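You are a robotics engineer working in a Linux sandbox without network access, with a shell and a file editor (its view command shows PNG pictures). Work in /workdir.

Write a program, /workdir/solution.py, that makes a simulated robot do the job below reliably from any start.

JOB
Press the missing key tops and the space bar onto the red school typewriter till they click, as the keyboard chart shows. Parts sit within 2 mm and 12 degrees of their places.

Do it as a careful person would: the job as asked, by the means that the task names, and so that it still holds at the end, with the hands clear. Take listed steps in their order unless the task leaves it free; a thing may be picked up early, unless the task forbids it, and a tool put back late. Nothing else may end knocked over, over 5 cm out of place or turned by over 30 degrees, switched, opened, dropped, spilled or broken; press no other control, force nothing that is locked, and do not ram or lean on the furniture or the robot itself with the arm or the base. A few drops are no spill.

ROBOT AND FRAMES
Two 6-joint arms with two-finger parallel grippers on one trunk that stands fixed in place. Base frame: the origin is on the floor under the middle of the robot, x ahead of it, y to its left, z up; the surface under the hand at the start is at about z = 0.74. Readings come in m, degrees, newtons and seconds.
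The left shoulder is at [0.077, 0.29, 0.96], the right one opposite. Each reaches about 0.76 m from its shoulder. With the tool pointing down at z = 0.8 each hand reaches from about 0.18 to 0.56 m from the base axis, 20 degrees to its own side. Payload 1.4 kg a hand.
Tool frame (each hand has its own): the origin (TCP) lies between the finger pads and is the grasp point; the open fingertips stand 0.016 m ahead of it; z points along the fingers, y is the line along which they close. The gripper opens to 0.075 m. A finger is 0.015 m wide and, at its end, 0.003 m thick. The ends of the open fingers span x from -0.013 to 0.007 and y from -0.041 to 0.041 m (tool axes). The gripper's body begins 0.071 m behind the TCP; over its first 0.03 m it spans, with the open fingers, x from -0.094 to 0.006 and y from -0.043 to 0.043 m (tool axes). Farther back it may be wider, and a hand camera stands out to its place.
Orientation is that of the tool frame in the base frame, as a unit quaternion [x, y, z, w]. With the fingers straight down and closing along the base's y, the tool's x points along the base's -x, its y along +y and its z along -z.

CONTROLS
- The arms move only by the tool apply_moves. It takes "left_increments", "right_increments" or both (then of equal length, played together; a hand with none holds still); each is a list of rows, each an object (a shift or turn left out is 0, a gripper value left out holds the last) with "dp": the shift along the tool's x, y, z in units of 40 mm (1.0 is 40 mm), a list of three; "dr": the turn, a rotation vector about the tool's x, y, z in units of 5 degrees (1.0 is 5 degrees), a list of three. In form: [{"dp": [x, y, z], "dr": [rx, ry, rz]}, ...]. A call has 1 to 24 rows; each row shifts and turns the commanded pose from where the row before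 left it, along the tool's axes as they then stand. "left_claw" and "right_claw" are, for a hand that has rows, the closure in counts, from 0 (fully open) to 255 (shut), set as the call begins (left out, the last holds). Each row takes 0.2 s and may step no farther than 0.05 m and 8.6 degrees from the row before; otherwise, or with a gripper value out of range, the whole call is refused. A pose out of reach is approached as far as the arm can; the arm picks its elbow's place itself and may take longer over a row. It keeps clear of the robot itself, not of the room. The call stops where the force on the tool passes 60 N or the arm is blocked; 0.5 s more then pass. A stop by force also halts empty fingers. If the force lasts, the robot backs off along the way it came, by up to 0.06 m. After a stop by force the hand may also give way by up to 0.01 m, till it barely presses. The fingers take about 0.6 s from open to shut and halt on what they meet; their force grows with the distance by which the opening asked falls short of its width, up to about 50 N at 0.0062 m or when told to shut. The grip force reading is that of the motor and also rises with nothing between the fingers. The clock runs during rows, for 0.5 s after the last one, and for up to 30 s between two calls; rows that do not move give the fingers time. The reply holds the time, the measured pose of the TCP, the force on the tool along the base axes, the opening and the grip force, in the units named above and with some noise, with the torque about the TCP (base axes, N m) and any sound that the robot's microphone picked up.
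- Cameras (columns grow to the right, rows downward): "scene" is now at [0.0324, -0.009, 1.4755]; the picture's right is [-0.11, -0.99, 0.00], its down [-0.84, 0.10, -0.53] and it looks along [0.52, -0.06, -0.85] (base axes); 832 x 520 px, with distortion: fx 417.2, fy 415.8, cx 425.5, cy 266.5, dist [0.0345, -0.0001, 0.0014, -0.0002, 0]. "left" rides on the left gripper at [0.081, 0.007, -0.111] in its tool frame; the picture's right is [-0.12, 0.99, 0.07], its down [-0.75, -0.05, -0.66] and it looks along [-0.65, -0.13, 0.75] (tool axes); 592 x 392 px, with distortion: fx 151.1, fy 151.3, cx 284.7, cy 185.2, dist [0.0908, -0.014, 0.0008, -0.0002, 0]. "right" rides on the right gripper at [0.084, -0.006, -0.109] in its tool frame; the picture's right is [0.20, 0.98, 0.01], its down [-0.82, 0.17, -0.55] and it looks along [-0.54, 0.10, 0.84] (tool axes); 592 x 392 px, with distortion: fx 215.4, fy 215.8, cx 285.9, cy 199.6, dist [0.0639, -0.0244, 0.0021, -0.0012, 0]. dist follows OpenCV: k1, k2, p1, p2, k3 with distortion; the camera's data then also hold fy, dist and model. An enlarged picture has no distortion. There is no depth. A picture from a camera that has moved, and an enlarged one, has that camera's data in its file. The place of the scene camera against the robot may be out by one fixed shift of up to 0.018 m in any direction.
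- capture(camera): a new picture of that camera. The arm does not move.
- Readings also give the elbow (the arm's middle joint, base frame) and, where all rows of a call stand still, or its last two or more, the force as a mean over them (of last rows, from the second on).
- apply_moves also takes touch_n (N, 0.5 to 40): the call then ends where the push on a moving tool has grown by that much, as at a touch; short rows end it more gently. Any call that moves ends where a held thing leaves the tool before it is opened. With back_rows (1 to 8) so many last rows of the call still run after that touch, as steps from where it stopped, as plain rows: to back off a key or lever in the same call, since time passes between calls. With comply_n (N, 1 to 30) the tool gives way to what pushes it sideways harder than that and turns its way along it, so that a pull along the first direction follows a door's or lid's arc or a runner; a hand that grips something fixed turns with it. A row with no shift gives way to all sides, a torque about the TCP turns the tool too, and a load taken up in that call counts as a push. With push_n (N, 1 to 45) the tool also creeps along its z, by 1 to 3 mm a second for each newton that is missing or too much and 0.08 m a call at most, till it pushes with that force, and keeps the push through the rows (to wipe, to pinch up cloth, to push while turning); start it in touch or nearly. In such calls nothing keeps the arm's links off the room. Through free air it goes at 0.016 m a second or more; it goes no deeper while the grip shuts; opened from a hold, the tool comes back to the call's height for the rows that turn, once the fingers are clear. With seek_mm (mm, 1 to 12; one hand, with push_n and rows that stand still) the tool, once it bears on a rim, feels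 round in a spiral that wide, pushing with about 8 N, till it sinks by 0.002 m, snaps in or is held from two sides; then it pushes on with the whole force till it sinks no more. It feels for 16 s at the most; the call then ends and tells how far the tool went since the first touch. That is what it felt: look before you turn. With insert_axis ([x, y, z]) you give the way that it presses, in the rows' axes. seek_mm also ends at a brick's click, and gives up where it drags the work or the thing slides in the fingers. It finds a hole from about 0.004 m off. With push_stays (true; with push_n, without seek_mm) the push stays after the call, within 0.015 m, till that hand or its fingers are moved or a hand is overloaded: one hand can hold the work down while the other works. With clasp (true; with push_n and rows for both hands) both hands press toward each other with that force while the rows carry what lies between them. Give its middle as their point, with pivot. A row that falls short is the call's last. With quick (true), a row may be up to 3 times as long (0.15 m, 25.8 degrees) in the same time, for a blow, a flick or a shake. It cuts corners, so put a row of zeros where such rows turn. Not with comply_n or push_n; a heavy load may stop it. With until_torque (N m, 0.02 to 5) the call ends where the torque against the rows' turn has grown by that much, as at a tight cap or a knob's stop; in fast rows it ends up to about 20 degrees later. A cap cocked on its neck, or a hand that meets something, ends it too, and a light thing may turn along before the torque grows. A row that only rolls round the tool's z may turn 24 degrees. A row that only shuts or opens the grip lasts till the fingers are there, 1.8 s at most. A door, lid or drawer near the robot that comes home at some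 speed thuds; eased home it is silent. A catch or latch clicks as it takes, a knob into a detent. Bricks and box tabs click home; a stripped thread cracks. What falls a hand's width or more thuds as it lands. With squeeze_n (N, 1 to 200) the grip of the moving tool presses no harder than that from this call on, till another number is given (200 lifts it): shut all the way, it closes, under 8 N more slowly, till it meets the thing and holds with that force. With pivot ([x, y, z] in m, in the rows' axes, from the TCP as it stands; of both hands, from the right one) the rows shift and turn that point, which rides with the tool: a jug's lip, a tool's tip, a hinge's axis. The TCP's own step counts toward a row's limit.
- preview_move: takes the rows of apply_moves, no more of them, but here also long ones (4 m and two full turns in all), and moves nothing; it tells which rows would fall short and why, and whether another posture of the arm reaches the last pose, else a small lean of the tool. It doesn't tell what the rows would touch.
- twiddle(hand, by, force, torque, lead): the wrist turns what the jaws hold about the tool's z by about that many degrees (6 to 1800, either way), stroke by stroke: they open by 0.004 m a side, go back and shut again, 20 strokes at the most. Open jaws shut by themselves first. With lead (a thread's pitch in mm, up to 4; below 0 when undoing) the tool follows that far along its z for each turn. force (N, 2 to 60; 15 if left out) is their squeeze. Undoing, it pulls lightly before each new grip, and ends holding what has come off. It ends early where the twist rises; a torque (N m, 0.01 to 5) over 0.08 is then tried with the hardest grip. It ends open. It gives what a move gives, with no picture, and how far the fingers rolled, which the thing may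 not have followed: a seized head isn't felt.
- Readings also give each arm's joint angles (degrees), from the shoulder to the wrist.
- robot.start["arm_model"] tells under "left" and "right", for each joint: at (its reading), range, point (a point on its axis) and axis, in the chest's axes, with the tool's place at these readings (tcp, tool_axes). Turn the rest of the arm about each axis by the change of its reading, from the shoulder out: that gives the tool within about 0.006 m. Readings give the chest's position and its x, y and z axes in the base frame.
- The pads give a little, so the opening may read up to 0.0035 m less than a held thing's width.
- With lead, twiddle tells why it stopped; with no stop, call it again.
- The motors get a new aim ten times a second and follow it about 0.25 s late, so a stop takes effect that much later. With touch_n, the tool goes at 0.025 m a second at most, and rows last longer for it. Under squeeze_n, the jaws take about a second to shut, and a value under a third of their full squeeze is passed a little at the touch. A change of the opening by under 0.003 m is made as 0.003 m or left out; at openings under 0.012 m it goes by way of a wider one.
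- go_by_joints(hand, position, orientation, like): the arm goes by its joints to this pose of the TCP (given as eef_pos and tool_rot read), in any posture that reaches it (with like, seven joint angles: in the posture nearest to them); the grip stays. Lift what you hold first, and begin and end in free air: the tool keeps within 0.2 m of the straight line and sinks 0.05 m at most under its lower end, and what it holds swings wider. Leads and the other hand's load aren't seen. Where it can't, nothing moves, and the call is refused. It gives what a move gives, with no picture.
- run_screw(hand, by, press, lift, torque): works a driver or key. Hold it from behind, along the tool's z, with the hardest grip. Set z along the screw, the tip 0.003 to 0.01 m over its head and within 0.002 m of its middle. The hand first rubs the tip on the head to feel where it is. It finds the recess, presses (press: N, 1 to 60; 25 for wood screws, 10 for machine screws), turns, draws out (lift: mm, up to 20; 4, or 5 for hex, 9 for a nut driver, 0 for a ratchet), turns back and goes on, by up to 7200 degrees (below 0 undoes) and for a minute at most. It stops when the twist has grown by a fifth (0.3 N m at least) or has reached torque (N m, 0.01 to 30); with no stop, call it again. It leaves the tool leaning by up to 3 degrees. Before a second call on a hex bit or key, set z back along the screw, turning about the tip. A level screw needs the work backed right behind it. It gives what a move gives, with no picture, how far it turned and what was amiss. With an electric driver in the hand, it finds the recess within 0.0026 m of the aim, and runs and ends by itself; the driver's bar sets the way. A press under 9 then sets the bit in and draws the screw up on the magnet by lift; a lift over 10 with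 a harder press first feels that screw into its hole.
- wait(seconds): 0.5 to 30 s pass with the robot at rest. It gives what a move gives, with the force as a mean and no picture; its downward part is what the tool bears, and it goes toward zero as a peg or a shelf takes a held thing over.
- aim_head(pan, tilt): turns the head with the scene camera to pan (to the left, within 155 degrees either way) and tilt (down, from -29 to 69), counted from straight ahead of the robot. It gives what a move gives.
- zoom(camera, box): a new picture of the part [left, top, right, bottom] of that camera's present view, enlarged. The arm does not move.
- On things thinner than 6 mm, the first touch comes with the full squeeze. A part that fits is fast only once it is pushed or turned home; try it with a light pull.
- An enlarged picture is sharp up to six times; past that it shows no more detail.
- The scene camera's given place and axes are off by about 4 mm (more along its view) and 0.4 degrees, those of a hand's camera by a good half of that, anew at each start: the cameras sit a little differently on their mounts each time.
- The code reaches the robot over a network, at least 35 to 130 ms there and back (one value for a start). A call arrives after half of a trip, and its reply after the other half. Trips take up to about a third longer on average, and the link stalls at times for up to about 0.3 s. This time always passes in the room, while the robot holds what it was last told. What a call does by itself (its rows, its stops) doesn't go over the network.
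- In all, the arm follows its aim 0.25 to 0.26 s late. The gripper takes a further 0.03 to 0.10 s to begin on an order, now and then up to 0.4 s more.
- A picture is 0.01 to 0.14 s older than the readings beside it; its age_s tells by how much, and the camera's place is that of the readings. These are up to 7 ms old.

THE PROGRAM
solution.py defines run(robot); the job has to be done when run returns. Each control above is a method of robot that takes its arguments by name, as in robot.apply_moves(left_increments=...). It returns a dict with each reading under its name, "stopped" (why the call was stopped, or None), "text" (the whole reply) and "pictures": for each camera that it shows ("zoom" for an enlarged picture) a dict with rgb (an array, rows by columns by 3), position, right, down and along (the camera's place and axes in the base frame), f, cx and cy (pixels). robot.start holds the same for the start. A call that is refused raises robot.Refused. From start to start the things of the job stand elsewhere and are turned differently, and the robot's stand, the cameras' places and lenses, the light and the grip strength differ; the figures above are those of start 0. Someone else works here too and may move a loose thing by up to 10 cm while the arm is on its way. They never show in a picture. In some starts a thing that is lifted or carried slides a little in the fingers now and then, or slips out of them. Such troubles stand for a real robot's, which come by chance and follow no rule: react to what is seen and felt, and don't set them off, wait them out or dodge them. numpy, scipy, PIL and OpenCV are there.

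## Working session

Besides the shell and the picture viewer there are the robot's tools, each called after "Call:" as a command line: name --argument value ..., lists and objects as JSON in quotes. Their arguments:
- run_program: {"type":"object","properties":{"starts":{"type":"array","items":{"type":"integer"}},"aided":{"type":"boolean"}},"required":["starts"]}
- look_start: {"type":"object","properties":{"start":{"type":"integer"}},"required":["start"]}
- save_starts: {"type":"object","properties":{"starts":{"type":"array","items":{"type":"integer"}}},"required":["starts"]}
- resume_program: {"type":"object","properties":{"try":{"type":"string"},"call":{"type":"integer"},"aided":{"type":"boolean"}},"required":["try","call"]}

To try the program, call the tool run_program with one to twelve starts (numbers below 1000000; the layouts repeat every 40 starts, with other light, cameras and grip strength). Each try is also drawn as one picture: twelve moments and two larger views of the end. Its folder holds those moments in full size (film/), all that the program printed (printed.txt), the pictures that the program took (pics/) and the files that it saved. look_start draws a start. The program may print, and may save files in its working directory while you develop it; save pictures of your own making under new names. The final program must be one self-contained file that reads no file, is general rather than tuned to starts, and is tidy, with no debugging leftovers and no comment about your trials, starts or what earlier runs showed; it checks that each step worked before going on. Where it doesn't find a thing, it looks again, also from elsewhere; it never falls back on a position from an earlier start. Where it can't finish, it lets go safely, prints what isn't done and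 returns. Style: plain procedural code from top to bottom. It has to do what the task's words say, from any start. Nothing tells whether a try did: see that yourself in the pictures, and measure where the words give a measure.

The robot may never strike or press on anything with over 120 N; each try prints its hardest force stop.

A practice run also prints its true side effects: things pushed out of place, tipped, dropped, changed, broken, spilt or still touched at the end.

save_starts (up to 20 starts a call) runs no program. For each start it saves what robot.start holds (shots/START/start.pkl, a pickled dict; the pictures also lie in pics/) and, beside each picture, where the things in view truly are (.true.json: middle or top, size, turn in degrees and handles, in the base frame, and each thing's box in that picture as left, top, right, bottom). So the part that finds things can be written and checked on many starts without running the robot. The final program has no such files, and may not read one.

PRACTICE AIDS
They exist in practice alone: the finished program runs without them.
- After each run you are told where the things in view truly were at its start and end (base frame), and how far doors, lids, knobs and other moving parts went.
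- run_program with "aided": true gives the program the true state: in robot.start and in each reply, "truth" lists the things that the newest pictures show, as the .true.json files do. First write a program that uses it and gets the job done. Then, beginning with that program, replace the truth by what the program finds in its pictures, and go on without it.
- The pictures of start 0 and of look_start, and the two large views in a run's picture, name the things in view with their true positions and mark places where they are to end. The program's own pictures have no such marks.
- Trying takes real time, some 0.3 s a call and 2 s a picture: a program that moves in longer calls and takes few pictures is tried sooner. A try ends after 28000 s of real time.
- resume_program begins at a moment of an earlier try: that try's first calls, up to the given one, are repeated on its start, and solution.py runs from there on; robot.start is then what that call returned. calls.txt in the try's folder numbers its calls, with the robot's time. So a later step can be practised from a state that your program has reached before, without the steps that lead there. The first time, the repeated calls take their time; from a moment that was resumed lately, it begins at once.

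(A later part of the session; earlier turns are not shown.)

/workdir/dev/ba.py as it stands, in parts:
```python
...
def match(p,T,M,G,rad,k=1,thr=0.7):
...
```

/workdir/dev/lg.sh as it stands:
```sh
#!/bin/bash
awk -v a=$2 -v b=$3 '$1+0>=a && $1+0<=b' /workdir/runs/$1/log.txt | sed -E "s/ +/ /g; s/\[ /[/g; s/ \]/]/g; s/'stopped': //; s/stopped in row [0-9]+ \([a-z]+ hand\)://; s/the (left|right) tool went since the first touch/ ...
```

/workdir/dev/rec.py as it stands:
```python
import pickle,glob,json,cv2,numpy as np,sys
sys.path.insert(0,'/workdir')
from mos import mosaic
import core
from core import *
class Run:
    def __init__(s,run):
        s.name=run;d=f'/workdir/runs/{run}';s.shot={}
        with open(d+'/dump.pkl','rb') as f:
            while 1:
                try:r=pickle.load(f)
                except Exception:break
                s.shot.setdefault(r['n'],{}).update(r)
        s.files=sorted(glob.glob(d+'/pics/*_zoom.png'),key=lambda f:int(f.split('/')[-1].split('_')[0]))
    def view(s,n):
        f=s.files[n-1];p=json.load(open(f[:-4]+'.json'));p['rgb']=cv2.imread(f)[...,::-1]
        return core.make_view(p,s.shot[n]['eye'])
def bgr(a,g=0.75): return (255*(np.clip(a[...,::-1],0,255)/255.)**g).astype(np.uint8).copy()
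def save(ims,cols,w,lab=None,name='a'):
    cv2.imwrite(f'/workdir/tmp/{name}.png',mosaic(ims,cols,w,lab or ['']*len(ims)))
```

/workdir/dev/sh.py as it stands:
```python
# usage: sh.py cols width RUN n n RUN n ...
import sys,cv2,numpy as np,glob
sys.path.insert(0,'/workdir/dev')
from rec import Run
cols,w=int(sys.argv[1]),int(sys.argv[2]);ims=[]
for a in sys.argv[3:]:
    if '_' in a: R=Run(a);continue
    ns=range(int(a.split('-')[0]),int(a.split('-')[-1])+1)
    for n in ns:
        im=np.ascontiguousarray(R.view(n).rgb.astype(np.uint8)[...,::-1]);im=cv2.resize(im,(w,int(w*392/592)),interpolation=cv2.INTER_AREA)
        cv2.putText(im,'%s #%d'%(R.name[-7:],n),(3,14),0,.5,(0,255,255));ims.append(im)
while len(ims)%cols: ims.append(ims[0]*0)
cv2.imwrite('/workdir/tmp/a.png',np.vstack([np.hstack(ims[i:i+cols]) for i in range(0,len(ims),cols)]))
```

```bash
cd /workdir && dev/lg.sh 037_start61 272 290 140 | grep -v "align 16"; dev/lg.sh 037_start117 818 830 140;  dev/lg.sh 037_start46 119 138 100; python3 dev/sh.py 4 370 037_start61 113 117 118 037_start46 60 61 62 037_start73 132 134
```

```text
 272.6 align 8.5 [0.23 0.65 0.08] [0.07 -0.08 0.13] #108 (14, 14, 0, 0, 0.26) [-0.8, -0.5, 0.0] m1 a0
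 272.6 held #109 15.8 9.7 0.77 [0.51 0.05 0.]
 274.1 lower 0 [0.13 0.75 4.28] [-0.06 -0.12 0.24] [-3.8, -1.2, 6.2] #110 (14, 14, 0, 0, 0.27) [0.6, 0.1, -0.8]
 275.2 lower 0 [0.08 1.73 3.38] [0.39 0.17 0.03] [-2.1, -0.3, 5.8] #111 (13, 13, 0, 0, 0.28) [-0.6, -0.5, 0.0]
 277.6 align 8.5 [-1.32 0.02 1.28] [-0.18 0.26 -0.13] #112 (13, 13, 0, 0, 0.28) [-0.1, 0.3, 0.9] m1 a0
 279.1 align 8.5 [-0.31 -1.08 1.09] [0.27 -0.15 -0.2] #113 (14, 14, 0, 0, 0.26) [0.3, 0.4, -0.0] m1 a1
 280.6 align 8.5 [0.88 -0.04 0.39] [-0.11 -0.21 0.03] #114 (15, 15, 0, 0, 0.25) [0.3, -0.0, -0.2] m1 a2
 282.0 align 8.5 [-0.83 -0.21 -0.27] [-0.04 0.23 -0.12] #115 (13, 13, 0, 0, 0.28) [-0.1, 0.1, 0.4] m1 a3
 282.0 held #116 15.8 8.9 0.39 [2.85 8.31 0.]
 283.6 lower 0 [0.11 0.07 3.18] [-0.04 0.13 0.21] [-1.5, -0.3, 3.4] #117 (14, 14, 0, 0, 0.27) [0.2, -0.2, -0.8]
 285.3 released [-0.5, -0.2, 2.8] 19.8
 287.1 PRESS SHIFT right 35.0 0.0 24.0 [111.05 -106.2] 19.83
 288.6 approach 22 #118 (18, 18, 0, 0, 0.2) [0.1, 0.2, 0.9]
 288.6 inspect #118 0.43 [-2.46 -0.51 0.] -0.23
 819.0 align 0 [-0.17 -0.55 -1.28] [-0.13 -0.17 0.36] #353 (7, 9, 53, 56, 0.07) [0.1, -0.4, 0.3] m1 a0
 820.4 align 0 [0.17 0.86 0.73] [-0.2 0.31 -0.32] #354 (7, 9, 53, 56, 0.08) [0.2, 0.2, 0.0] m1 a1
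 822.0 align 0 [-0.72 0.03 0.33] [0.22 -0.17 0.02] #355 (7, 9, 55, 57, 0.07) [-0.6, -0.2, -0.0] m1 a2
 824.6 gripped 13.6 14.06 9.8 [2.89 -0.22 11.38] [-0.18 0.2 0.05] #356 (7, 8, 60, 62, 0.08) [-0.1, 0.1, 0.2]
 829.3 ! {' the held thing left the tool; '}
 829.3 SETBACK it slipped from the fingers
 829.3 FETCH F [382.8 -76.2 883.]
 120.8 LOST #59 (5, 5, 0, 0, 0.18) None
 124.8 overlook right #60 (25, 25, 0, 0, 0.08) [2.1, -8.0, 0.9]
 128.8 approach 45 #61 (8, 8, 0, 0, 0.14) [3.4, 2.0, 1.6]
 128.8 held #62 12.6 11.1 0.73 [0.17 0.63 0.]
 130.8 LOST #63 (3, 3, 0, 0, 0.88) None
 130.8 SETBACK lost from sight
 133.9 approach 45 #64 (5, 5, 0, 0, 0.17) [0.2, -0.7, -0.5]
 133.9 held #65 12.6 10.8 0.85 [0.13 0.34 0.]
 135.8 LOST #66 (2, 2, 0, 0, 8.41) None
 135.8 SETBACK lost from sight
```

View /workdir/tmp/a.png

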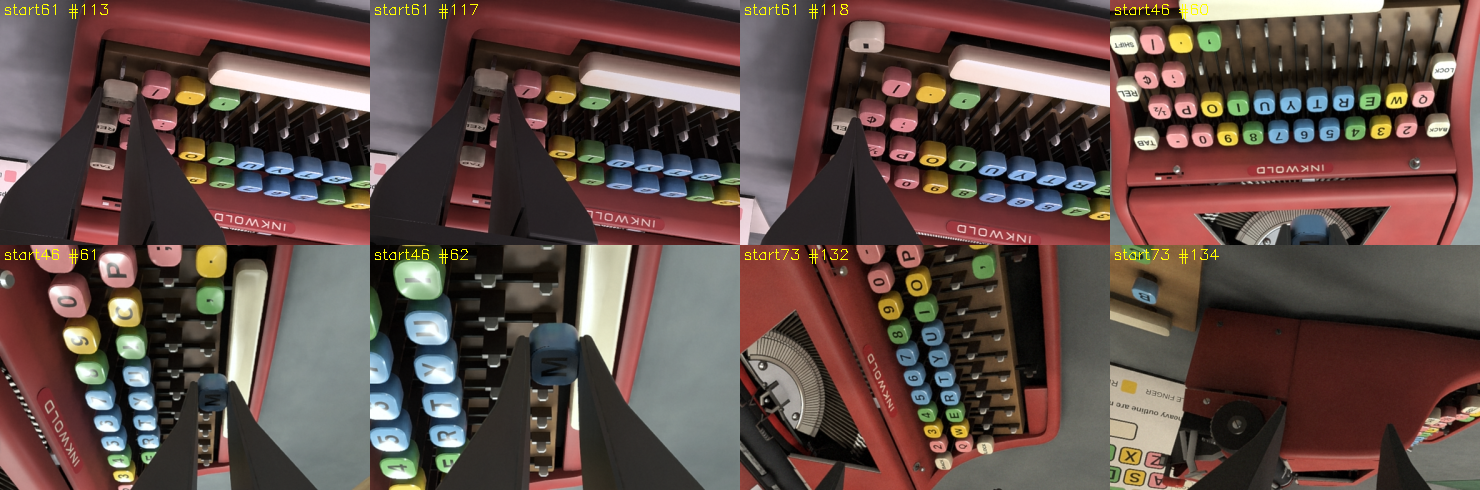

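```bash
cd /workdir/dev && cat > t32.py <<'EOF'
import re,glob,sys,numpy as np
np.set_printoptions(suppress=True,precision=2)
V=r'\[ *(\S+) +(\S+) +(\S+?) *\]'
rows=[]
for f in sorted(sum([glob.glob('/workdir/runs/%s_*/log.txt'%r) for r in sys.argv[1:]],[])):
    for b in re.split(r'\n(?= *[\d.]+ (?:PART|PRESS|STROKES|FETCH))',open(f).read())[1:]:
        m=re.match(r' *([\d.]+) PART (space bar|\S+) (\S)\S+ (\S+) (\S+) (\S+) \[ *(\S+)',b)
        l=re.search(r'align 8.5 '+V+r'[^\n]*\n[^\n]*held #\d+ \S+ \S+ (\S+) '+V+r'\n(?:[^\n]*!.*\n)?[^\n]*lower 0 '+V+r' \[.*?\] \[(.*?)\]',b)
        if m and l: rows.append((f.split('/')[-2],m[2],m[3],round(float(m[5])),float(m[6]),float(m[7]),np.array(l.group(1,2,3),float),float(l[4]),np.array(l.group(5,6),float),np.array(l.group(8,9,10),float),[float(z[2]) for z in re.findall(r'lower \S+ '+V,b)],re.findall(r'held #\d+ \S+ \S+ (\S+)',b),eval(l[11])))
print(len(rows))
def st(name,rs):
    if rs: L=np.array([r[9] for r in rs]);print(name,len(rs),'lower',L.mean(0),L.std(0),'held',np.median([r[8] for r in rs],0),'>3.2: %d'%(L[:,2]>3.2).sum(),'fz %.1f'%np.mean([r[12][2] for r in rs]))
for h in 'lr':
    st(h+' row4',[r for r in rows if r[2]==h and r[3]==0 and r[1] in 'ZXCVBNM']);st(h+' row3',[r for r in rows if r[2]==h and r[3]==0 and r[1] in 'ASDFGHJKL']);st(h+' shift',[r for r in rows if r[2]==h and r[3]==0 and r[1]=='SHIFT']);st(h+' q90',[r for r in rows if r[2]==h and r[3]])
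print(np.histogram([r[9][2] for r in rows],np.arange(.5,7,.5))[0])
for r in rows:
    if r[9][2]>3.2: print(r[0][1:].replace('_start',':'),*r[1:5],r[6][:2],r[8],r[9][:2],r[10],*r[11][1:])
EOF
python3 t32.py 027 030 036 037
```

```text
762
l row4 94 lower [0.23 0.07 2.32] [0.28 0.34 0.72] held [-0.19  0.  ] >3.2: 12 fz 0.8
l row3 173 lower [ 0.21 -0.04  2.38] [0.27 0.36 0.78] held [-0.18  0.08] >3.2: 26 fz 0.8
l shift 31 lower [ 0.22 -0.02  2.16] [0.26 0.32 0.72] held [-0.02 -0.05] >3.2: 3 fz 0.8
l q90 64 lower [-0.09 -0.16  2.47] [0.47 0.27 0.75] held [0.   0.06] >3.2: 9 fz 1.0
r row4 124 lower [0.06 0.27 2.36] [0.29 0.34 0.72] held [-0.05  0.02] >3.2: 14 fz 0.8
r row3 143 lower [0.11 0.   2.42] [0.32 0.41 0.83] held [-0.05  0.02] >3.2: 16 fz 0.9
r shift 34 lower [0.12 0.14 3.06] [0.3  0.49 0.84] held [ 0.1  -0.02] >3.2: 11 fz 2.9
r q90 99 lower [-0.   -0.07  2.47] [0.53 0.39 1.04] held [-0.01  0.14] >3.2: 18 fz 1.1
[  7 100 129 183 186  92  33  19   3   3   2   3]
27:43 SHIFT r 90 10.0 [-0.35  0.19] [0.03 0.16] [ 0.78 -0.33] [3.22, 2.04] 0.59 0.66 0.65
27:43 X l 0 28.0 [0.02 0.25] [-0.33  0.11] [-0.24 -0.17] [3.31, 1.5] 0.45
27:43 L l 0 28.0 [0.2  0.34] [-0.23 -0.03] [0.42 0.55] [3.45, 1.4] 0.57
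27:43 F r 90 30.0 [-0.51  0.21] [-0.09  0.01] [ 0.1  -0.19] [3.39, 3.29, 2.47] 0.48 0.5
27:43 A l 0 28.0 [0.48 0.66] [-0.1  -0.26] [0.5  0.76] [3.73, 1.21] 0.58
27:44 A r 90 0.0 [-0.72  0.26] [-0.03  0.34] [ 0.3  -0.18] [3.34, 2.42] 0.91
27:44 N l 0 28.0 [-0.36 -0.13] [-0.17 -0.32] [-0.59  0.93] [3.59, 1.31] 0.78
27:44 V l 0 28.0 [ 0.77 -0.02] [-0.24 -0.24] [ 0.5  -0.08] [3.25, 2.05] 0.73
27:44 K l 0 28.0 [0.72 0.16] [-0.15 -0.22] [0.6 0.3] [4.09, 1.3] 0.81
27:54 H r 90 35.0 [ 0.4 -0.3] [-0.08  0.32] [ 0.19 -0.37] [6.16, 6.1, 6.09, 6.08, 3.84, 1.95] 0.57 0.53 0.53
27:54 A l 0 28.0 [0.28 0.26] [-0.14  0.36] [-0.26  0.13] [3.93, 1.58] 0.84
27:55 SHIFT r 0 28.0 [-0.41  0.15] [0.11 0.01] [-0.15  0.93] [5.68, 2.86] 0.66
27:55 X r 0 28.0 [ 0.14 -0.55] [-0.05  0.17] [-0.7   0.85] [3.34, 1.23] 0.88
27:55 SHIFT l 0 28.0 [ 0.41 -0.46] [-0.17 -0.08] [ 1.19 -0.13] [3.95, 1.32] 0.74
27:56 SHIFT r 0 28.0 [ 0.39 -0.27] [0.06 0.02] [-0.22  1.03] [3.74, 1.34] 0.75
27:56 X r 0 28.0 [-0.03 -0.42] [-0.04 -0.01] [-0.47  0.16] [3.29, 1.18] 0.88
27:56 S l 0 28.0 [-0.34  0.33] [-0.15 -0.06] [1.29 0.56] [4.19, 4.02, 4.18, 4.03, 2.25] 0.93 0.86 0.91
27:60 SHIFT r 0 28.0 [-0.05  0.06] [ 0.34 -0.02] [0.41 0.2 ] [4.11, 2.34] 0.71
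27:64 A r 0 28.0 [0.41 0.25] [-0.13  0.33] [0.16 0.64] [3.4, 2.3] 0.73
27:64 B r 0 28.0 [-0.1   0.06] [0.05 0.02] [-0.22  0.8 ] [3.3, 1.06] 0.41
27:64 L l 0 36.0 [-0.17 -0.43] [0.03 1.13] [ 0.77 -0.55] [3.94, 0.89] 0.53
27:64 J r 0 28.0 [0.17 0.1 ] [-0.03  0.75] [-0.16  0.46] [4.28, 1.3] 0.74
27:64 G l 0 28.0 [-0.38 -0.55] [-0.1  -0.02] [1.05 0.03] [4.38, 1.29] 0.71
27:67 F r 90 30.0 [ 0.47 -0.54] [-2.79 -0.26] [0.15 0.24] [3.25, 2.2] 0.48
27:67 Z l 0 32.0 [0.69 0.33] [-0.46 -0.33] [0.78 0.18] [3.39, 2.44] 0.45
27:67 K l 0 28.0 [0.54 0.2 ] [-0.15 -0.32] [ 0.25 -0.54] [3.22, 1.11] 0.67
27:67 H r 90 35.0 [-0.17  0.52] [-0.22  0.1 ] [-0.07  0.35] [4.14, 4.13, 2.94] 0.53 0.52
27:72 C r 0 28.0 [-0.33  0.9 ] [-0.09  0.13] [-0.41  1.26] [3.68, 1.81] 0.57
27:72 L l 0 36.0 [-0.62  0.49] [-8.18 -2.38] [0.66 0.75] [3.59, 0.14] 0.5
27:72 K l 0 36.0 [-0.06 -0.42] [-0.23  0.16] [ 0.25 -1.01] [3.38, 1.76] 0.6
27:72 K r 0 28.0 [-0.77 -0.57] [-0.16  0.07] [-1.02  1.34] [3.65, 1.07] 0.71
27:72 A r 0 28.0 [0.72 0.14] [-0.08 -0.09] [ 0.79 -0.06] [3.31, 2.18] 0.77
27:74 V l -90 15.0 [-0.84 -0.55] [ 0.01 -0.  ] [0.33 0.02] [3.81, 1.94] 0.95
27:74 C r 0 28.0 [-0.21  0.68] [-0.05  0.05] [-0.05  0.62] [3.33, 1.89] 0.68
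27:74 D l -90 15.0 [-0.04  0.03] [0.01 0.05] [-0.55 -0.09] [3.39, 1.86] 0.96
27:74 S l -90 10.0 [ 0.69 -0.78] [-0.01  0.27] [ 0.56 -0.73] [3.29, 1.24] 0.84
27:77 SHIFT r 0 24.0 [ 0.48 -0.02] [ 0.07 -0.02] [-0.9  -0.07] [5.02, 5.17, 4.78, 4.72, 3.72, 3.68, 6.37, 6.33, 3.45, 3.43, 7.17, 7.07, 4.76, 4.77, 3.14] 0.76 0.77 0.77 0.77 0.78 0.76 0.75 0.78 0.76
27:77 B r 90 25.0 [-0.4   0.58] [0.02 0.12] [-0.6   0.53] [3.95, 3.9, 2.16] 0.66 0.65
27:77 X r 90 35.0 [0.03 0.22] [0.05 0.14] [-1.35  0.09] [4.96, 4.97, 2.43] 0.59 0.59
27:77 F r 90 30.0 [-0.2   0.55] [0.   0.17] [-0.88  0.43] [4.2, 4.19, 4.03, 4.02, 2.44] 0.52 0.53 0.53
30:107 X r 0 28.0 [-0.41  0.22] [-0.06  0.1 ] [-0.46  0.37] [3.63, 1.22] 0.9
30:107 Z l 0 28.0 [0.76 0.21] [-0.22 -3.96] [0.34 0.02] [3.41, 2.37] 0.39
30:33 SHIFT r 0 28.0 [0.39 0.04] [ 0.05 -0.08] [0.01 0.93] [3.65, 2.81] 0.73
30:33 F r 90 10.0 [-0.29  0.6 ] [-0.17  0.16] [0.29 0.27] [3.34, 1.85] 0.7
30:80 Z l 0 28.0 [-0.54 -0.44] [-8.59 -7.09] [0.25 0.21] [3.44, 1.29] 0.48
30:80 F r 0 28.0 [0.33 0.34] [-0.08 -0.12] [ 0.08 -0.05] [3.31, 1.47] 0.73
30:80 D l 0 28.0 [0.01 0.12] [-0.34  0.08] [-0.2  -0.24] [3.34, 1.74] 0.69
30:85 C r 0 28.0 [ 0.54 -0.42] [-0.11 -0.  ] [-0.17  0.05] [3.31, 0.97] 0.91
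30:96 V l 0 28.0 [-0.55  0.72] [-0.19 -0.19] [-0.56  0.79] [3.36, 1.36] 0.82
30:96 G l 0 28.0 [ 0.03 -0.48] [-0.09  0.16] [ 0.62 -0.05] [4.2, 2.01] 0.84
30:96 F r 0 28.0 [-0.02 -0.07] [-0.06 -0.04] [0.04 0.41] [4.12, 1.47] 0.89
30:96 A r 0 40.0 [0.46 0.15] [-0.17  0.14] [-1.25  1.9 ] [4.72, 1.05] 0.64
36:107 A r 90 30.0 [ 0.14 -0.71] [-0.03  0.13] [ 0.37 -0.72] [3.56, 0.7] 0.66
36:107 J r 90 35.0 [0.2  0.04] [0.89 0.18] [-1.43  0.06] [4.13, 4.03, 3.66, 2.63] 0.49 0.51
36:107 H r 90 35.0 [0.32 0.69] [ 0.82 -0.16] [-0.42 -0.09] [4.39, 4.37, 4.28, 4.31, 2.43] 0.45 0.45 0.45
36:107 F l 0 36.0 [-0.04 -0.53] [5.44 6.87] [ 0.01 -0.17] [3.23, 2.28] 0.49
36:19 N l 0 40.0 [-0.67  0.43] [-0.39  1.04] [0.05 0.73] [3.67, 1.34] 0.49
36:19 G l 0 28.0 [0.14 0.31] [-0.06 -0.07] [ 0.47 -0.32] [3.6, 1.68] 0.7
36:33 SHIFT r 0 24.0 [-0.16 -0.33] [ 0.03 -0.09] [0.29 0.14] [3.26, 3.26, 3.14] 0.75 0.75
36:48 F r 0 28.0 [0.46 0.42] [-0.03  0.2 ] [1.19 0.9 ] [4.08, 3.98, 2.63] 0.86 0.92
36:48 A r 0 40.0 [0.39 0.64] [-0.92  2.65] [0.96 0.1 ] [6.33, 6.11, 3.68, 1.07] 0.5 0.52
36:59 B r 0 28.0 [-0.09 -0.13] [0.08 0.02] [-0.2  -0.36] [3.43, 1.46] 0.72
36:59 SHIFT l -90 30.0 [-0.19 -0.32] [0.18 0.01] [-0.47 -0.22] [3.38, 1.51] 0.67
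36:59 K l -90 30.0 [-0.15 -0.19] [ 0.15 -0.39] [ 0.06 -0.39] [3.74, 3.03] 0.57
36:59 K r 0 28.0 [-0.05 -0.6 ] [-0.07  0.18] [ 0.59 -0.58] [3.21, 1.79] 0.62
36:62 SHIFT r 0 28.0 [ 0.05 -0.2 ] [ 0.14 -0.08] [ 0.45 -0.77] [3.25, 3.24, 2.83] 0.73 0.7
36:62 M r 0 28.0 [-0.22 -0.32] [-0.11 -0.18] [0.36 1.23] [3.53, 2.31] 0.89
36:62 K l 0 28.0 [ 0.65 -0.67] [-0.27 -0.23] [ 0.42 -0.61] [3.21, 2.29] 0.66
36:62 H r 0 28.0 [0.68 0.48] [ 0.08 -0.24] [0.56 0.08] [3.45, 0.95] 0.88
36:62 F r 0 40.0 [-0.57 -0.59] [-0.56  5.01] [-0.13  0.23] [4.32, 4.28, 3.26, 2.79] 0.62 0.61
36:63 L l 0 36.0 [0.3  0.14] [-0.08  0.17] [ 0.11 -0.2 ] [3.53, 1.92] 0.87
36:68 SHIFT r 0 28.0 [0.13 0.1 ] [ 0.09 -0.08] [0.55 0.56] [4.02, 4.07, 3.35, 3.28, 3.21, 2.38] 0.66 0.66 0.66
36:68 L l 0 36.0 [ 0.02 -0.32] [-0.06  0.44] [0.41 0.16] [3.6, 1.84] 0.76
36:73 X r 0 28.0 [ 0.72 -0.54] [-0.13  0.15] [-1.17 -0.1 ] [3.77, -0.27] 0.8
36:73 A r 90 10.0 [0.63 0.3 ] [-0.05  0.35] [-0.3   0.44] [6.4, 6.02, 5.93, 1.85] 0.92 0.85
36:99 N l -90 30.0 [-0.52 -0.26] [-0.07  0.08] [-0.64 -0.26] [4.17, 2.13] 0.68
36:99 SHIFT l -90 35.0 [0.29 0.27] [-0.    0.09] [ 1.39 -0.3 ] [5.13, 5.1, 3.01] 0.55 0.55
36:99 A r -90 10.0 [0.53 0.33] [-0.01 -0.06] [ 0.79 -0.99] [5.17, 1.01] 0.9
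37:107 SHIFT r 0 28.0 [ 0.23 -0.2 ] [ 0.12 -0.04] [ 0.34 -0.08] [3.28, 3.28, 3.35, 3.18] 0.74 0.74
37:107 L l 0 36.0 [ 0.43 -0.19] [-0.08 -0.23] [0.53 0.07] [4.05, 1.35] 0.7
37:107 G l 0 28.0 [0.39 0.01] [-0.08  0.33] [ 0.51 -0.12] [3.8, 0.95] 0.64
37:107 D l 0 28.0 [-0.49  0.23] [-0.29  0.6 ] [ 0.55 -0.1 ] [3.65, 1.62] 0.71
37:114 H r 0 28.0 [ 0.17 -0.38] [-0.11 -0.25] [0.4  0.06] [3.66, 2.54] 0.62
37:114 G l -90 30.0 [0.11 0.2 ] [0.92 0.1 ] [ 0.4  -0.11] [3.92, 2.25] 0.41
37:117 J r 0 28.0 [0.03 0.65] [-0.13  0.19] [0.07 0.59] [3.3, 1.5] 0.85
37:117 G l 0 28.0 [0.33 0.53] [-0.11  0.18] [ 0.68 -0.1 ] [3.39, 1.65] 0.8
37:41 N r 0 36.0 [-0.27  0.47] [-0.46  1.69] [0.35 1.07] [3.42, 1.24] 0.41
37:41 V l 0 28.0 [-0.33  0.23] [-0.32  7.09] [0.74 0.84] [3.52, 1.42] 0.5
37:42 M r 0 28.0 [0.1 0.1] [-0.02  0.97] [-0.06  0.19] [3.29, 1.83] 0.62
37:42 L l -90 35.0 [ 0.39 -0.47] [-0.09  0.12] [ 0.29 -0.01] [3.36, 1.15] 0.51
37:42 G l 0 28.0 [ 0.49 -0.2 ] [-0.14  0.45] [-0.36 -0.78] [3.86, 1.53] 0.65
37:43 B r 0 28.0 [0.93 0.01] [ 0.01 -0.12] [1.46 0.75] [5.52, 0.07] 0.83
37:43 L l 0 28.0 [-0.45 -0.24] [-0.06  0.14] [-0.37  0.52] [3.25, 1.77] 0.87
37:49 M r 0 28.0 [0.62 0.2 ] [-0.16 -0.17] [0.19 1.03] [4.19, 2.23] 0.8
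37:49 G l 0 32.0 [0.43 0.43] [-0.1 -0. ] [-0.41  0.61] [3.39, 2.46] 0.8
37:49 S l 0 28.0 [-0.16 -0.21] [-0.35 -0.06] [0.42 0.57] [4.56, 1.21] 0.89
37:59 SHIFT r 0 28.0 [-0.14  0.53] [0.11 0.04] [ 0.34 -0.17] [3.25, 2.68] 0.75
37:59 Z l 0 28.0 [-0.6   0.35] [0. 0.] [-0.25  0.23] [3.25, 1.78] 0.0
37:59 SHIFT l 0 28.0 [-0.76 -0.34] [ 0.02 -0.04] [0.63 0.22] [3.45, 2.13] 0.74
37:59 H r 90 0.0 [ 0.51 -0.17] [-0.02  0.23] [0.81 0.39] [3.54, 1.15] 0.79
37:59 F r 0 28.0 [ 0.21 -0.46] [ 0.25 -0.06] [0.52 0.43] [3.96, 1.84] 0.66
37:61 SHIFT r 0 28.0 [0.23 0.65] [0.51 0.05] [0.13 0.75] [4.28, 3.38, 3.18] 0.77 0.39
37:61 N l 0 40.0 [ 0.26 -0.16] [-0.29  0.27] [-0.57 -1.04] [3.57, 1.48] 0.59
37:61 V l 0 28.0 [ 0.16 -0.38] [-0.17  0.21] [ 0.11 -0.52] [3.63, 2.34] 0.48
37:61 L l 0 40.0 [0.27 0.32] [0.03 0.64] [-0.74 -0.08] [4.08, 2.52] 0.68
37:61 H r 0 28.0 [0.59 0.53] [0.22 0.21] [0.17 1.02] [3.6, 3.46, 2.01] 0.73 0.62
37:68 SHIFT l 0 28.0 [-0.21  0.38] [-0.02 -0.19] [ 0.1  -0.15] [3.49, 1.39] 0.79
37:73 M r 90 25.0 [-0.65  0.12] [-0.66  0.2 ] [-1.21 -0.21] [3.35, 1.72] 0.53
37:73 X r 90 15.0 [-0.68  0.4 ] [0.  0.1] [-0.28 -0.06] [3.79, 1.44] 0.78
```

```bash
cd /workdir; dev/lg.sh 037_start61 294 500 125 | grep "heard\|SETBACK\|pinched\|lie \|blocked\|PART\|FETCH\|lower" | cut -c1-110
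```

```text
 294.5 FETCH SHIFT [479.6 -133.69 785.13]
 317.5 pinched #143 16.2 [0.27 0.36 -0.74] [0.3, -0.2, 0.5]
 338.3 lie #153 1.02 [-0.21 6.92 -2.5] [-0. 0. -1.] -101.37
 347.8 pinched #158 15.8 [-0.03 1.27 -0.08] [0.1, -0.5, 0.9]
 369.2 lie #168 0.96 [-2.12 0.66 -1.] [-0.9 -0.44 0.] -167.34
 379.3 pinched #173 15.8 [3.94 -1.65 4.4] [-0.3, 0.0, 6.8]
 402.9 lie #183 1.05 [5.85 6.26 -2.5] [0. 0. 1.] 46.62
 402.9 PART SHIFT right 23.52 -90.0 0.0 [111.05 -106.2] 24.21
 408.0 blocked [1.8, 3.6, 9.8]
 408.0 SETBACK the hand could not be brought to its place
 410.3 PART SHIFT right 23.52 -90.0 0.0 [111.05 -106.2] 24.45
 414.3 blocked [-0.8, 3.8, 15.9]
 414.3 SETBACK the hand could not be brought to its place
 416.5 PART SHIFT right 10.5 -90.0 15.0 [111.05 -106.2] 24.72
 431.8 blocked [-2.5, 1.3, 10.6]
 431.8 SETBACK the hand could not be brought to its place
 434.1 PART SHIFT right 35.0 90.0 0.0 [111.05 -106.2] 25.23
 444.9 SETBACK it is no longer in its place
 447.3 FETCH SHIFT [478.17 -408.31 763.11]
 471.1 pinched #225 16.8 [0.38 0.46 0.71] [-1.4, -0.5, 1.6]
 490.3 lie #235 1.03 [1.92 -0.12 -2.5] [0. 0. 1.] 57.22
 490.3 PART SHIFT right 24.45 -90.0 0.0 [111.05 -106.2] 27.77
```

```bash
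cd /workdir; wc -l dev/p*.py solution.py; cat dev/p0.py; cat dev/p2.py
```

```text
   164 dev/p0.py
   202 dev/p1.py
   146 dev/p2.py
   224 dev/p3.py
   103 dev/p4.py
   230 dev/p5.py
   221 dev/p6.py
   164 dev/p7.py
   136 dev/p9.py
  1659 solution.py
  3249 total
"""Fit the missing key tops and the space bar to the school typewriter.

The hand cameras locate the keyboard and the racks by their lettering, and every approach is
corrected from those pictures. Lengths are in millimetres, angles in degrees, poses are 4 x 4.
A thing's own frame has x to the right, y to its back and z up. A part's frame lies in its top face.
"""
from contextlib import suppress
from functools import lru_cache
from itertools import product
from types import SimpleNamespace

import cv2
import numpy as np
from numpy.linalg import inv, norm
from scipy.ndimage import minimum_filter
from scipy.optimize import linear_sum_assignment
from scipy.spatial.transform import Rotation
import pickle, time  #D
np.set_printoptions(suppress=True, linewidth=200, precision=2)  #D

LIMIT = 99  #D
HANDS = {"left": 1, "right": -1}

# Outlines of the lettering, in tenths of a millimetre from the middle of a key.
@GLYPHS
GLYPHS["fingertips"] = "-12,0 12,0 21,13 35,100 -35,100 -21,13"
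GLYPHS["socket"] = "-11,-30 11,-30 11,30 -11,30"
GLYPHS["knob"] = "-150,-150 150,-150 150,150 -150,150|-47,-20 -20,-47 20,-47 47,-20 47,20 20,47 -20,47 -47,20"
GLYPH_FIELDS = {"SHIFT": (7.0, 2.8), "fingertips": (8.0, 5.0), "knob": (11.0, 11.0)}

# Rows of the keyboard: legends, x of the first key, pitch, y, z.
FITTED_ROWS = [
    (list("234567890"), -77.7, 18.49, -48.75, 66.4),
    (list("QWERTYUIOP") + ["half"], -87.1, 18.39, -67.8, 57.45),
    ([";", "cent"], 83.1, 17.95, -86.35, 48.5),
    ([",", "/"], 55.5, 36.75, -105.25, 39.5),
]
PLAIN_ROWS = [
    (["-"], 88.7, 0.0, -48.75, 66.4),
    (["BACK", "TAB"], -98.5, 210.0, -48.75, 66.4),
    (["REL"], 117.0, 0.0, -77.0, 48.5),
    (["LOCK"], -99.5, 0.0, -86.35, 48.5),
    (["."], 73.9, 0.0, -105.25, 39.5),
]
MISSING_ROWS = [
    (["space bar"], 8.0, 0.0, -124.6, 37.0),
    (["SHIFT"], 111.05, 0.0, -106.2, 39.5),
    (list("MNBVCXZ"), 36.95, -18.49, -105.05, 39.5),
    (["SHIFT"], -94.1, 0.0, -106.2, 39.5),
    (list("LKJHGFDSA"), 65.0, -18.13, -86.35, 48.5),
]
COLOURS = {"2QAZ0P;/- half cent": (205, 140, 138), "3WSX9OL.": (195, 170, 62), "4EDC8IK,": (105, 155, 98),
           "5RFV6TGB7YHNUJM": (110, 150, 185)}
IVORY, RED = (205, 200, 180), (150, 65, 60)
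KEY_SIZE = (14.3, 13.0, 10.0)
PART_SIZES = {"SHIFT": (16.7, 13.0, 10.0), "space bar": (124.6, 15.0, 11.0)}
CUBE = np.array(list(product((-1, 1), repeat=3)))

# Boxes round the typewriter: left, right, front, back, top.
TYPEWRITER_BOXES = [
    (-125, 140, -150, -75, 50),
    (-130, 145, -75, -35, 70),
    (-130, 145, -35, 55, 110),
    (-165, 175, 55, 148, 150),
    (-182, -140, 15, 130, 150),
]
# For sliding it: its outline and how its weight bears on the table.
FOOTPRINT = np.array([(x, y, 0) for x in np.linspace(-128, 142, 8) for y in np.linspace(-144, 140, 8)
                      if x in (-128, 142) or y in (-144, 140)])
CARRIAGE_CORNERS = np.array(list(product((-170, 0, 175), (55, 145), (0,))) + [(-128, -144, 0), (142, -144, 0)])
WEIGHT_CENTRE, FEET_RADIUS = (5.0, 10.0), 133.0
ROLLER, ROLLER_END = (8.0, 87.5, 104.0), 161.5
# Where to take it, by the front rim or by either knob of its roller, with which opening, and with which leans of the hand.
# At the left knob the hand has to pass under the return lever.
HANDLES = [((8.0, -139.5, 23.0), 25, (20, 30, 10, 40, -20, -30, -10, -40)),
           ((161.0, 87.5, 102.0), 48, (40, 50, 30, 60, 20)), ((-145.0, 87.5, 102.0), 48, (-65, -70))]

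# The racks: pegs, label, and the board's half width, front, top, bottom and back without and with the bar.
PEGS = [(47.63 * column, 41.69 * row, 0.0) for row in (1, 0, -1) for column in (-1, 0, 1)]
BAR_PEGS, PEG_TOP = (0.0, 83.5, 1.0), -5.5
LABEL = list(zip("KEYTOPS", (-20.67, -13.92, -7.54, 0.84, 7.52, 14.58, 21.0)))
LABEL_Y, LABEL_Z, LABEL_SIZE = -69.5, -15.35, 0.885
BOARD_SIDE, BOARD_FRONT, BOARD_TOP, BOARD_BOTTOM = 78.95, -76.95, -15.7, -23.7
BOARD_BACKS = (70.9, 100.3)

# The corner of the fingertips that faces the camera, in the tool frame.
FINGERTIP = (6.5, 0.0, 16.0)
# Points on the gripper's body, wrist and camera that have to stay off the typewriter.
HAND_POINTS = np.array(list(product((6, -45, -90), (-65, -30, 0, 30, 65), (-68,)))
                       + list(product((-10, -80), (-35, 35), (-130, -190)))
                       + list(product((65, 100), (-20, 20), (-95, -125))), float)

# How far from their expected places marks are sought, pass by pass.
NEAR, FAR, WIDE = (8, 2.5), (25, 8, 2.5), (70, 25, 8, 2.5)


class Setback(Exception):
    """A step did not work out."""


# ---------------------------------------------------------------- geometry

def shift(x=0.0, y=0.0, z=0.0):
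    pose = np.eye(4)
    pose[:3, 3] = x, y, z
    return pose


def turn(x=0.0, y=0.0, z=0.0):
    pose = np.eye(4)
    pose[:3, :3] = cv2.Rodrigues(np.radians([x, y, z]))[0]
    return pose


def scaled(factor):
    return np.diag([factor, factor, factor, 1.0])


def rigid(pose):
    return pose @ scaled(1 / norm(pose[:3, 0]))


def turn_of(pose):
    return Rotation.from_matrix(pose[:3, :3]).as_rotvec(degrees=True)


def yaw_of(pose):
    return np.degrees(np.arctan2(-pose[0, 1], pose[1, 1]))


def bearing_of(vectors):
    return np.degrees(np.arctan2(vectors[..., 1], vectors[..., 0]))


def attitude(heading, lean):
    """The tool with its fingers down, leaning so that they point toward the heading. Also takes arrays."""
    angles = np.stack(np.broadcast_arrays(heading, 180 - np.asarray(lean)), axis=-1)
    poses = np.tile(np.eye(4), (angles.size // 2, 1, 1))
    poses[:, :3, :3] = Rotation.from_euler("ZY", angles.reshape(-1, 2), degrees=True).as_matrix()
    return poses.reshape(*angles.shape[:-1], 4, 4)


def apply(matrix, points):
    return np.asarray(points, float) @ matrix[:3, :3].T + matrix[:3, 3]


def project(matrix, points):
    rays = apply(matrix, points)
    return rays[..., :2] / np.maximum(rays[..., 2:], 1e-3)


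def unit(vectors):
    return vectors / norm(vectors, axis=-1, keepdims=True)


def dot(first, second):
    return (first * second).sum(axis=-1)


def carried(poses, points):
    """Where points of the hand are, for any array of tool poses."""
    return points @ np.swapaxes(poses[..., :3, :3], -1, -2) + poses[..., None, :3, 3]


# ---------------------------------------------------------------- moving the arms

def tool_pose(job, hand):
    pose = shift(*1000 * np.array(job.now[hand + "_eef_pos"]))
    pose[:3, :3] = Rotation.from_quat(job.now[hand + "_tool_rot"]).as_matrix()
    return pose


def opening(job, hand):
    return 1000 * job.now[hand + "_width"]


def shoulder_of(hand):
    return np.array([60.0, 300.0 * HANDS[hand], 960.0])


def reach_margin(hand, poses):
    """Roughly how many millimetres tool poses lie inside what the arm can do."""
    across, fingers = poses[..., :3, 0], poses[..., :3, 2]
    wrist = poses[..., :3, 3] - 166 * fingers - 45 * across - shoulder_of(hand)
    outward = unit(wrist * [1, 1, 0])
    normal = np.cross([0, 0, 1], outward)
    link = unit(fingers - normal * dot(fingers, normal)[..., None])
    radius, height = dot(wrist - 74 * link, outward) - 20, (wrist - 74 * link)[..., 2]
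    upper, lower, span = 264.0, 252.3, np.hypot(radius, height)
    bend = np.arccos(np.clip((span ** 2 - upper ** 2 - lower ** 2) / (2 * upper * lower), -1, 1))
    shoulder = np.arctan2(radius, height) - np.arctan2(lower * np.sin(bend), upper + lower * np.cos(bend))
    pitch = np.degrees(np.arctan2(dot(link, outward), link[..., 2]) % (2 * np.pi) - shoulder - bend) - 13.8
    level = np.cross(normal, link)
    roll = np.degrees(np.arctan2(dot(np.cross(level, across), fingers), dot(level, across)))
    x, y, z = np.moveaxis(carried(poses, HAND_POINTS), -1, 0)
    off_trunk = np.max([x - 160, abs(y) - 420, z - 880], axis=0).min(axis=-1)
    return np.min([upper + lower - span, span - 170, 2 * (88 - abs(pitch)), 2 * (118 - abs(roll)), 2 * off_trunk], axis=0)


def clearance(job, hand, poses, points=HAND_POINTS):
    """How far points of the hand stay from the typewriter."""
    if job.keyboard is None:
        return np.full(poses.shape[:-2], np.inf)
    x, y, z = np.moveaxis(carried(inv(frame_of(job, job.keyboard, hand)) @ poses, points), -1, 0)
    return np.min([np.max([left - x, x - right, front - y, y - back, z - top], axis=0).min(axis=-1)
                   for left, right, front, back, top in TYPEWRITER_BOXES], axis=0)


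def play(job, hand, rows, width=None, **options):
    if width is not None:
        options[hand + "_claw"] = int(np.clip(round(255 * (1 - width / 75)), 0, 255))
    for first in range(0, len(rows), 24):
        job.now = job.robot.apply_moves(**{hand + "_increments": rows[first:first + 24]}, **options)
        job.sounds.append(str(job.now.get("heard") or ""))
        extra = {k: v for k, v in job.now.items() if not k.startswith(("left_", "right_", "chest", "head", "stopped in", "stops so")) and k not in ("text", "pictures", "truth", "clock") and v is not None and "joints allow" not in k}  #D
        extra and note(job, "  !", str(extra).replace("the commanded pose is now the measured one", "").replace("the force on the tool changed by as much as was asked; the commanded pose now lies on the row's line, as far along as the tool got", "touch").replace("approached as far as the arm can", "")[:300])  #D
        for part in job.parts:
            if part.on == hand and (opening(job, hand) < 7 or "left the tool" in job.now["text"]):
                part.on, part.place = None, tool_pose(job, hand)
                raise Setback("it slipped from the fingers")
        if job.now["stopped"] or "out of reach" in job.now["text"]:
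            break


def follow(job, hand, poses, width=None, **options):
    rows = []
    for before, after in zip([tool_pose(job, hand)] + poses, poses):
        step = inv(before) @ after
        rows.append({"dp": (step[:3, 3] / 40).tolist(), "dr": (turn_of(step) / 5).tolist()})
    play(job, hand, rows, width, **options)


def line(start, goal, stride):
    way, twist = goal[:3, 3] - start[:3, 3], turn_of(inv(start) @ goal)
    count = int(max(norm(way) / stride, norm(twist) / 8)) + 1
    return [shift(*way * i / count) @ start @ turn(*twist * i / count) for i in range(1, count + 1)]


def move(job, hand, goal, stride=10, width=None, **options):
    follow(job, hand, line(tool_pose(job, hand), goal, stride), width, **options)


def plan_way(job, hand, start, goal, margin):
    """Poses along the straight way, raised, drawn in and leaned wherever the typewriter or the arm's reach ask for it."""
    ends = np.array([[*pose[:3, 3], yaw_of(pose), np.degrees(np.arctan2(-pose[2, 0], -pose[2, 2]))]
                     for pose in (start, goal)])
    way = ends[1] - ends[0]
    shares = np.pad(np.linspace(0, 1, int(max(norm(way[:3]) / 30, norm(way[3:]) / 6)) + 2), 7, mode="edge")
    straight = ends[0] + np.outer(shares, way)
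    rise, pull, lean = np.mgrid[0:200:20, 0:140:20, -10:25:5]
    inward = unit((shoulder_of(hand) - straight[:, :3]) * [1, 1, 0])
    span = 65 if job.parts[0].on == hand else 12
    tips = np.array([(span * np.cos(angle) * side, 0, 22 + span * np.sin(angle) * side)
                     for side, angle in product((-1, -0.5, 0, 0.5, 1), -np.radians(ends[:, 4]))])
    lowest = min(start[2, 3], goal[2, 3], 810)
    layers, totals = [], [np.where((rise == 0) & (pull == 0) & (lean == 0), 0, np.inf)]
    for (*place, heading, leaning), back, share in zip(straight, inward, shares):
        poses = attitude(heading, leaning + lean)
        poses[..., :3, 3] = place + pull[..., None] * back + rise[..., None] * [0, 0, 1]
        from_ends = np.minimum(*(norm(poses[..., :2, 3] - end[:2], axis=-1) + abs(heading - end[3]) for end in ends))
        room = clearance(job, hand, poses, np.vstack([HAND_POINTS, tips]))
        lacks = [3 * (margin - reach_margin(hand, poses)), np.minimum(20 + from_ends / 3, 40) - room,
                 lowest + np.minimum(from_ends / 3, 15) - poses[..., 2, 3]]
        cost = (np.maximum(lacks, 0) ** 2).sum(axis=0) + (rise + pull + 4 * abs(lean)) / 4
        layers.append(poses)
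        totals.append(cost + minimum_filter(totals[-1], 3))
    slants = [turn_of(inv(attitude(*end[3:])) @ pose) for end, pose in zip(ends, (start, goal))]
    way, chosen = [goal], totals[0]
    for poses, total, share in zip(layers[::-1], totals[::-1], shares[::-1]):
        best = np.unravel_index((total + minimum_filter(chosen, 3)).argmin(), total.shape)
        chosen = np.full(total.shape, np.inf)
        chosen[best] = 0
        way.append(poses[best] @ turn(*(1 - share) * slants[0] + share * slants[1]))
    return [start] + way[::-1]


def travel(job, hand, goal, width=None):
    """Go through the air, turning the hand by way of straight ahead. Where the arm falls short, keep farther in."""
    for margin in (12, 20, 28, 36):
        way = plan_way(job, hand, tool_pose(job, hand), goal, margin)
        follow(job, hand, [pose for before, after in zip(way, way[1:]) if not np.allclose(before, after)
                           for pose in line(before, after, 45)], width)
        if job.now["stopped"]:
            break
        if norm(tool_pose(job, hand)[:3, 3] - goal[:3, 3]) < 40:
            return
    raise Setback("the hand did not get there")


def bench_of(job):
    """A level frame midway between the racks, with x toward the right one."""
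    right, left = sorted((rack.level[:3, 3] for rack in job.racks), key=lambda middle: middle[1])
    return shift(*(left + right) / 2) @ turn(z=bearing_of(right - left))


def park(job, hand):
    """A wall may stand beside the bench, so the hand goes outward only once it is known how the bench runs."""
    bearing = yaw_of(bench_of(job)) + 90 + 28 * HANDS[hand] if len(job.racks) == 2 else 0
    goal = shift(*shoulder_of(hand)) @ turn(z=bearing) @ shift(245, 0, 30) @ attitude(0, 12)
    if norm(goal[:3, 3] - tool_pose(job, hand)[:3, 3]) > 40:
        travel(job, hand, goal)


def make_room(job, hand):
    job.working = hand
    for other in HANDS:
        if other != hand:
            park(job, other)
```

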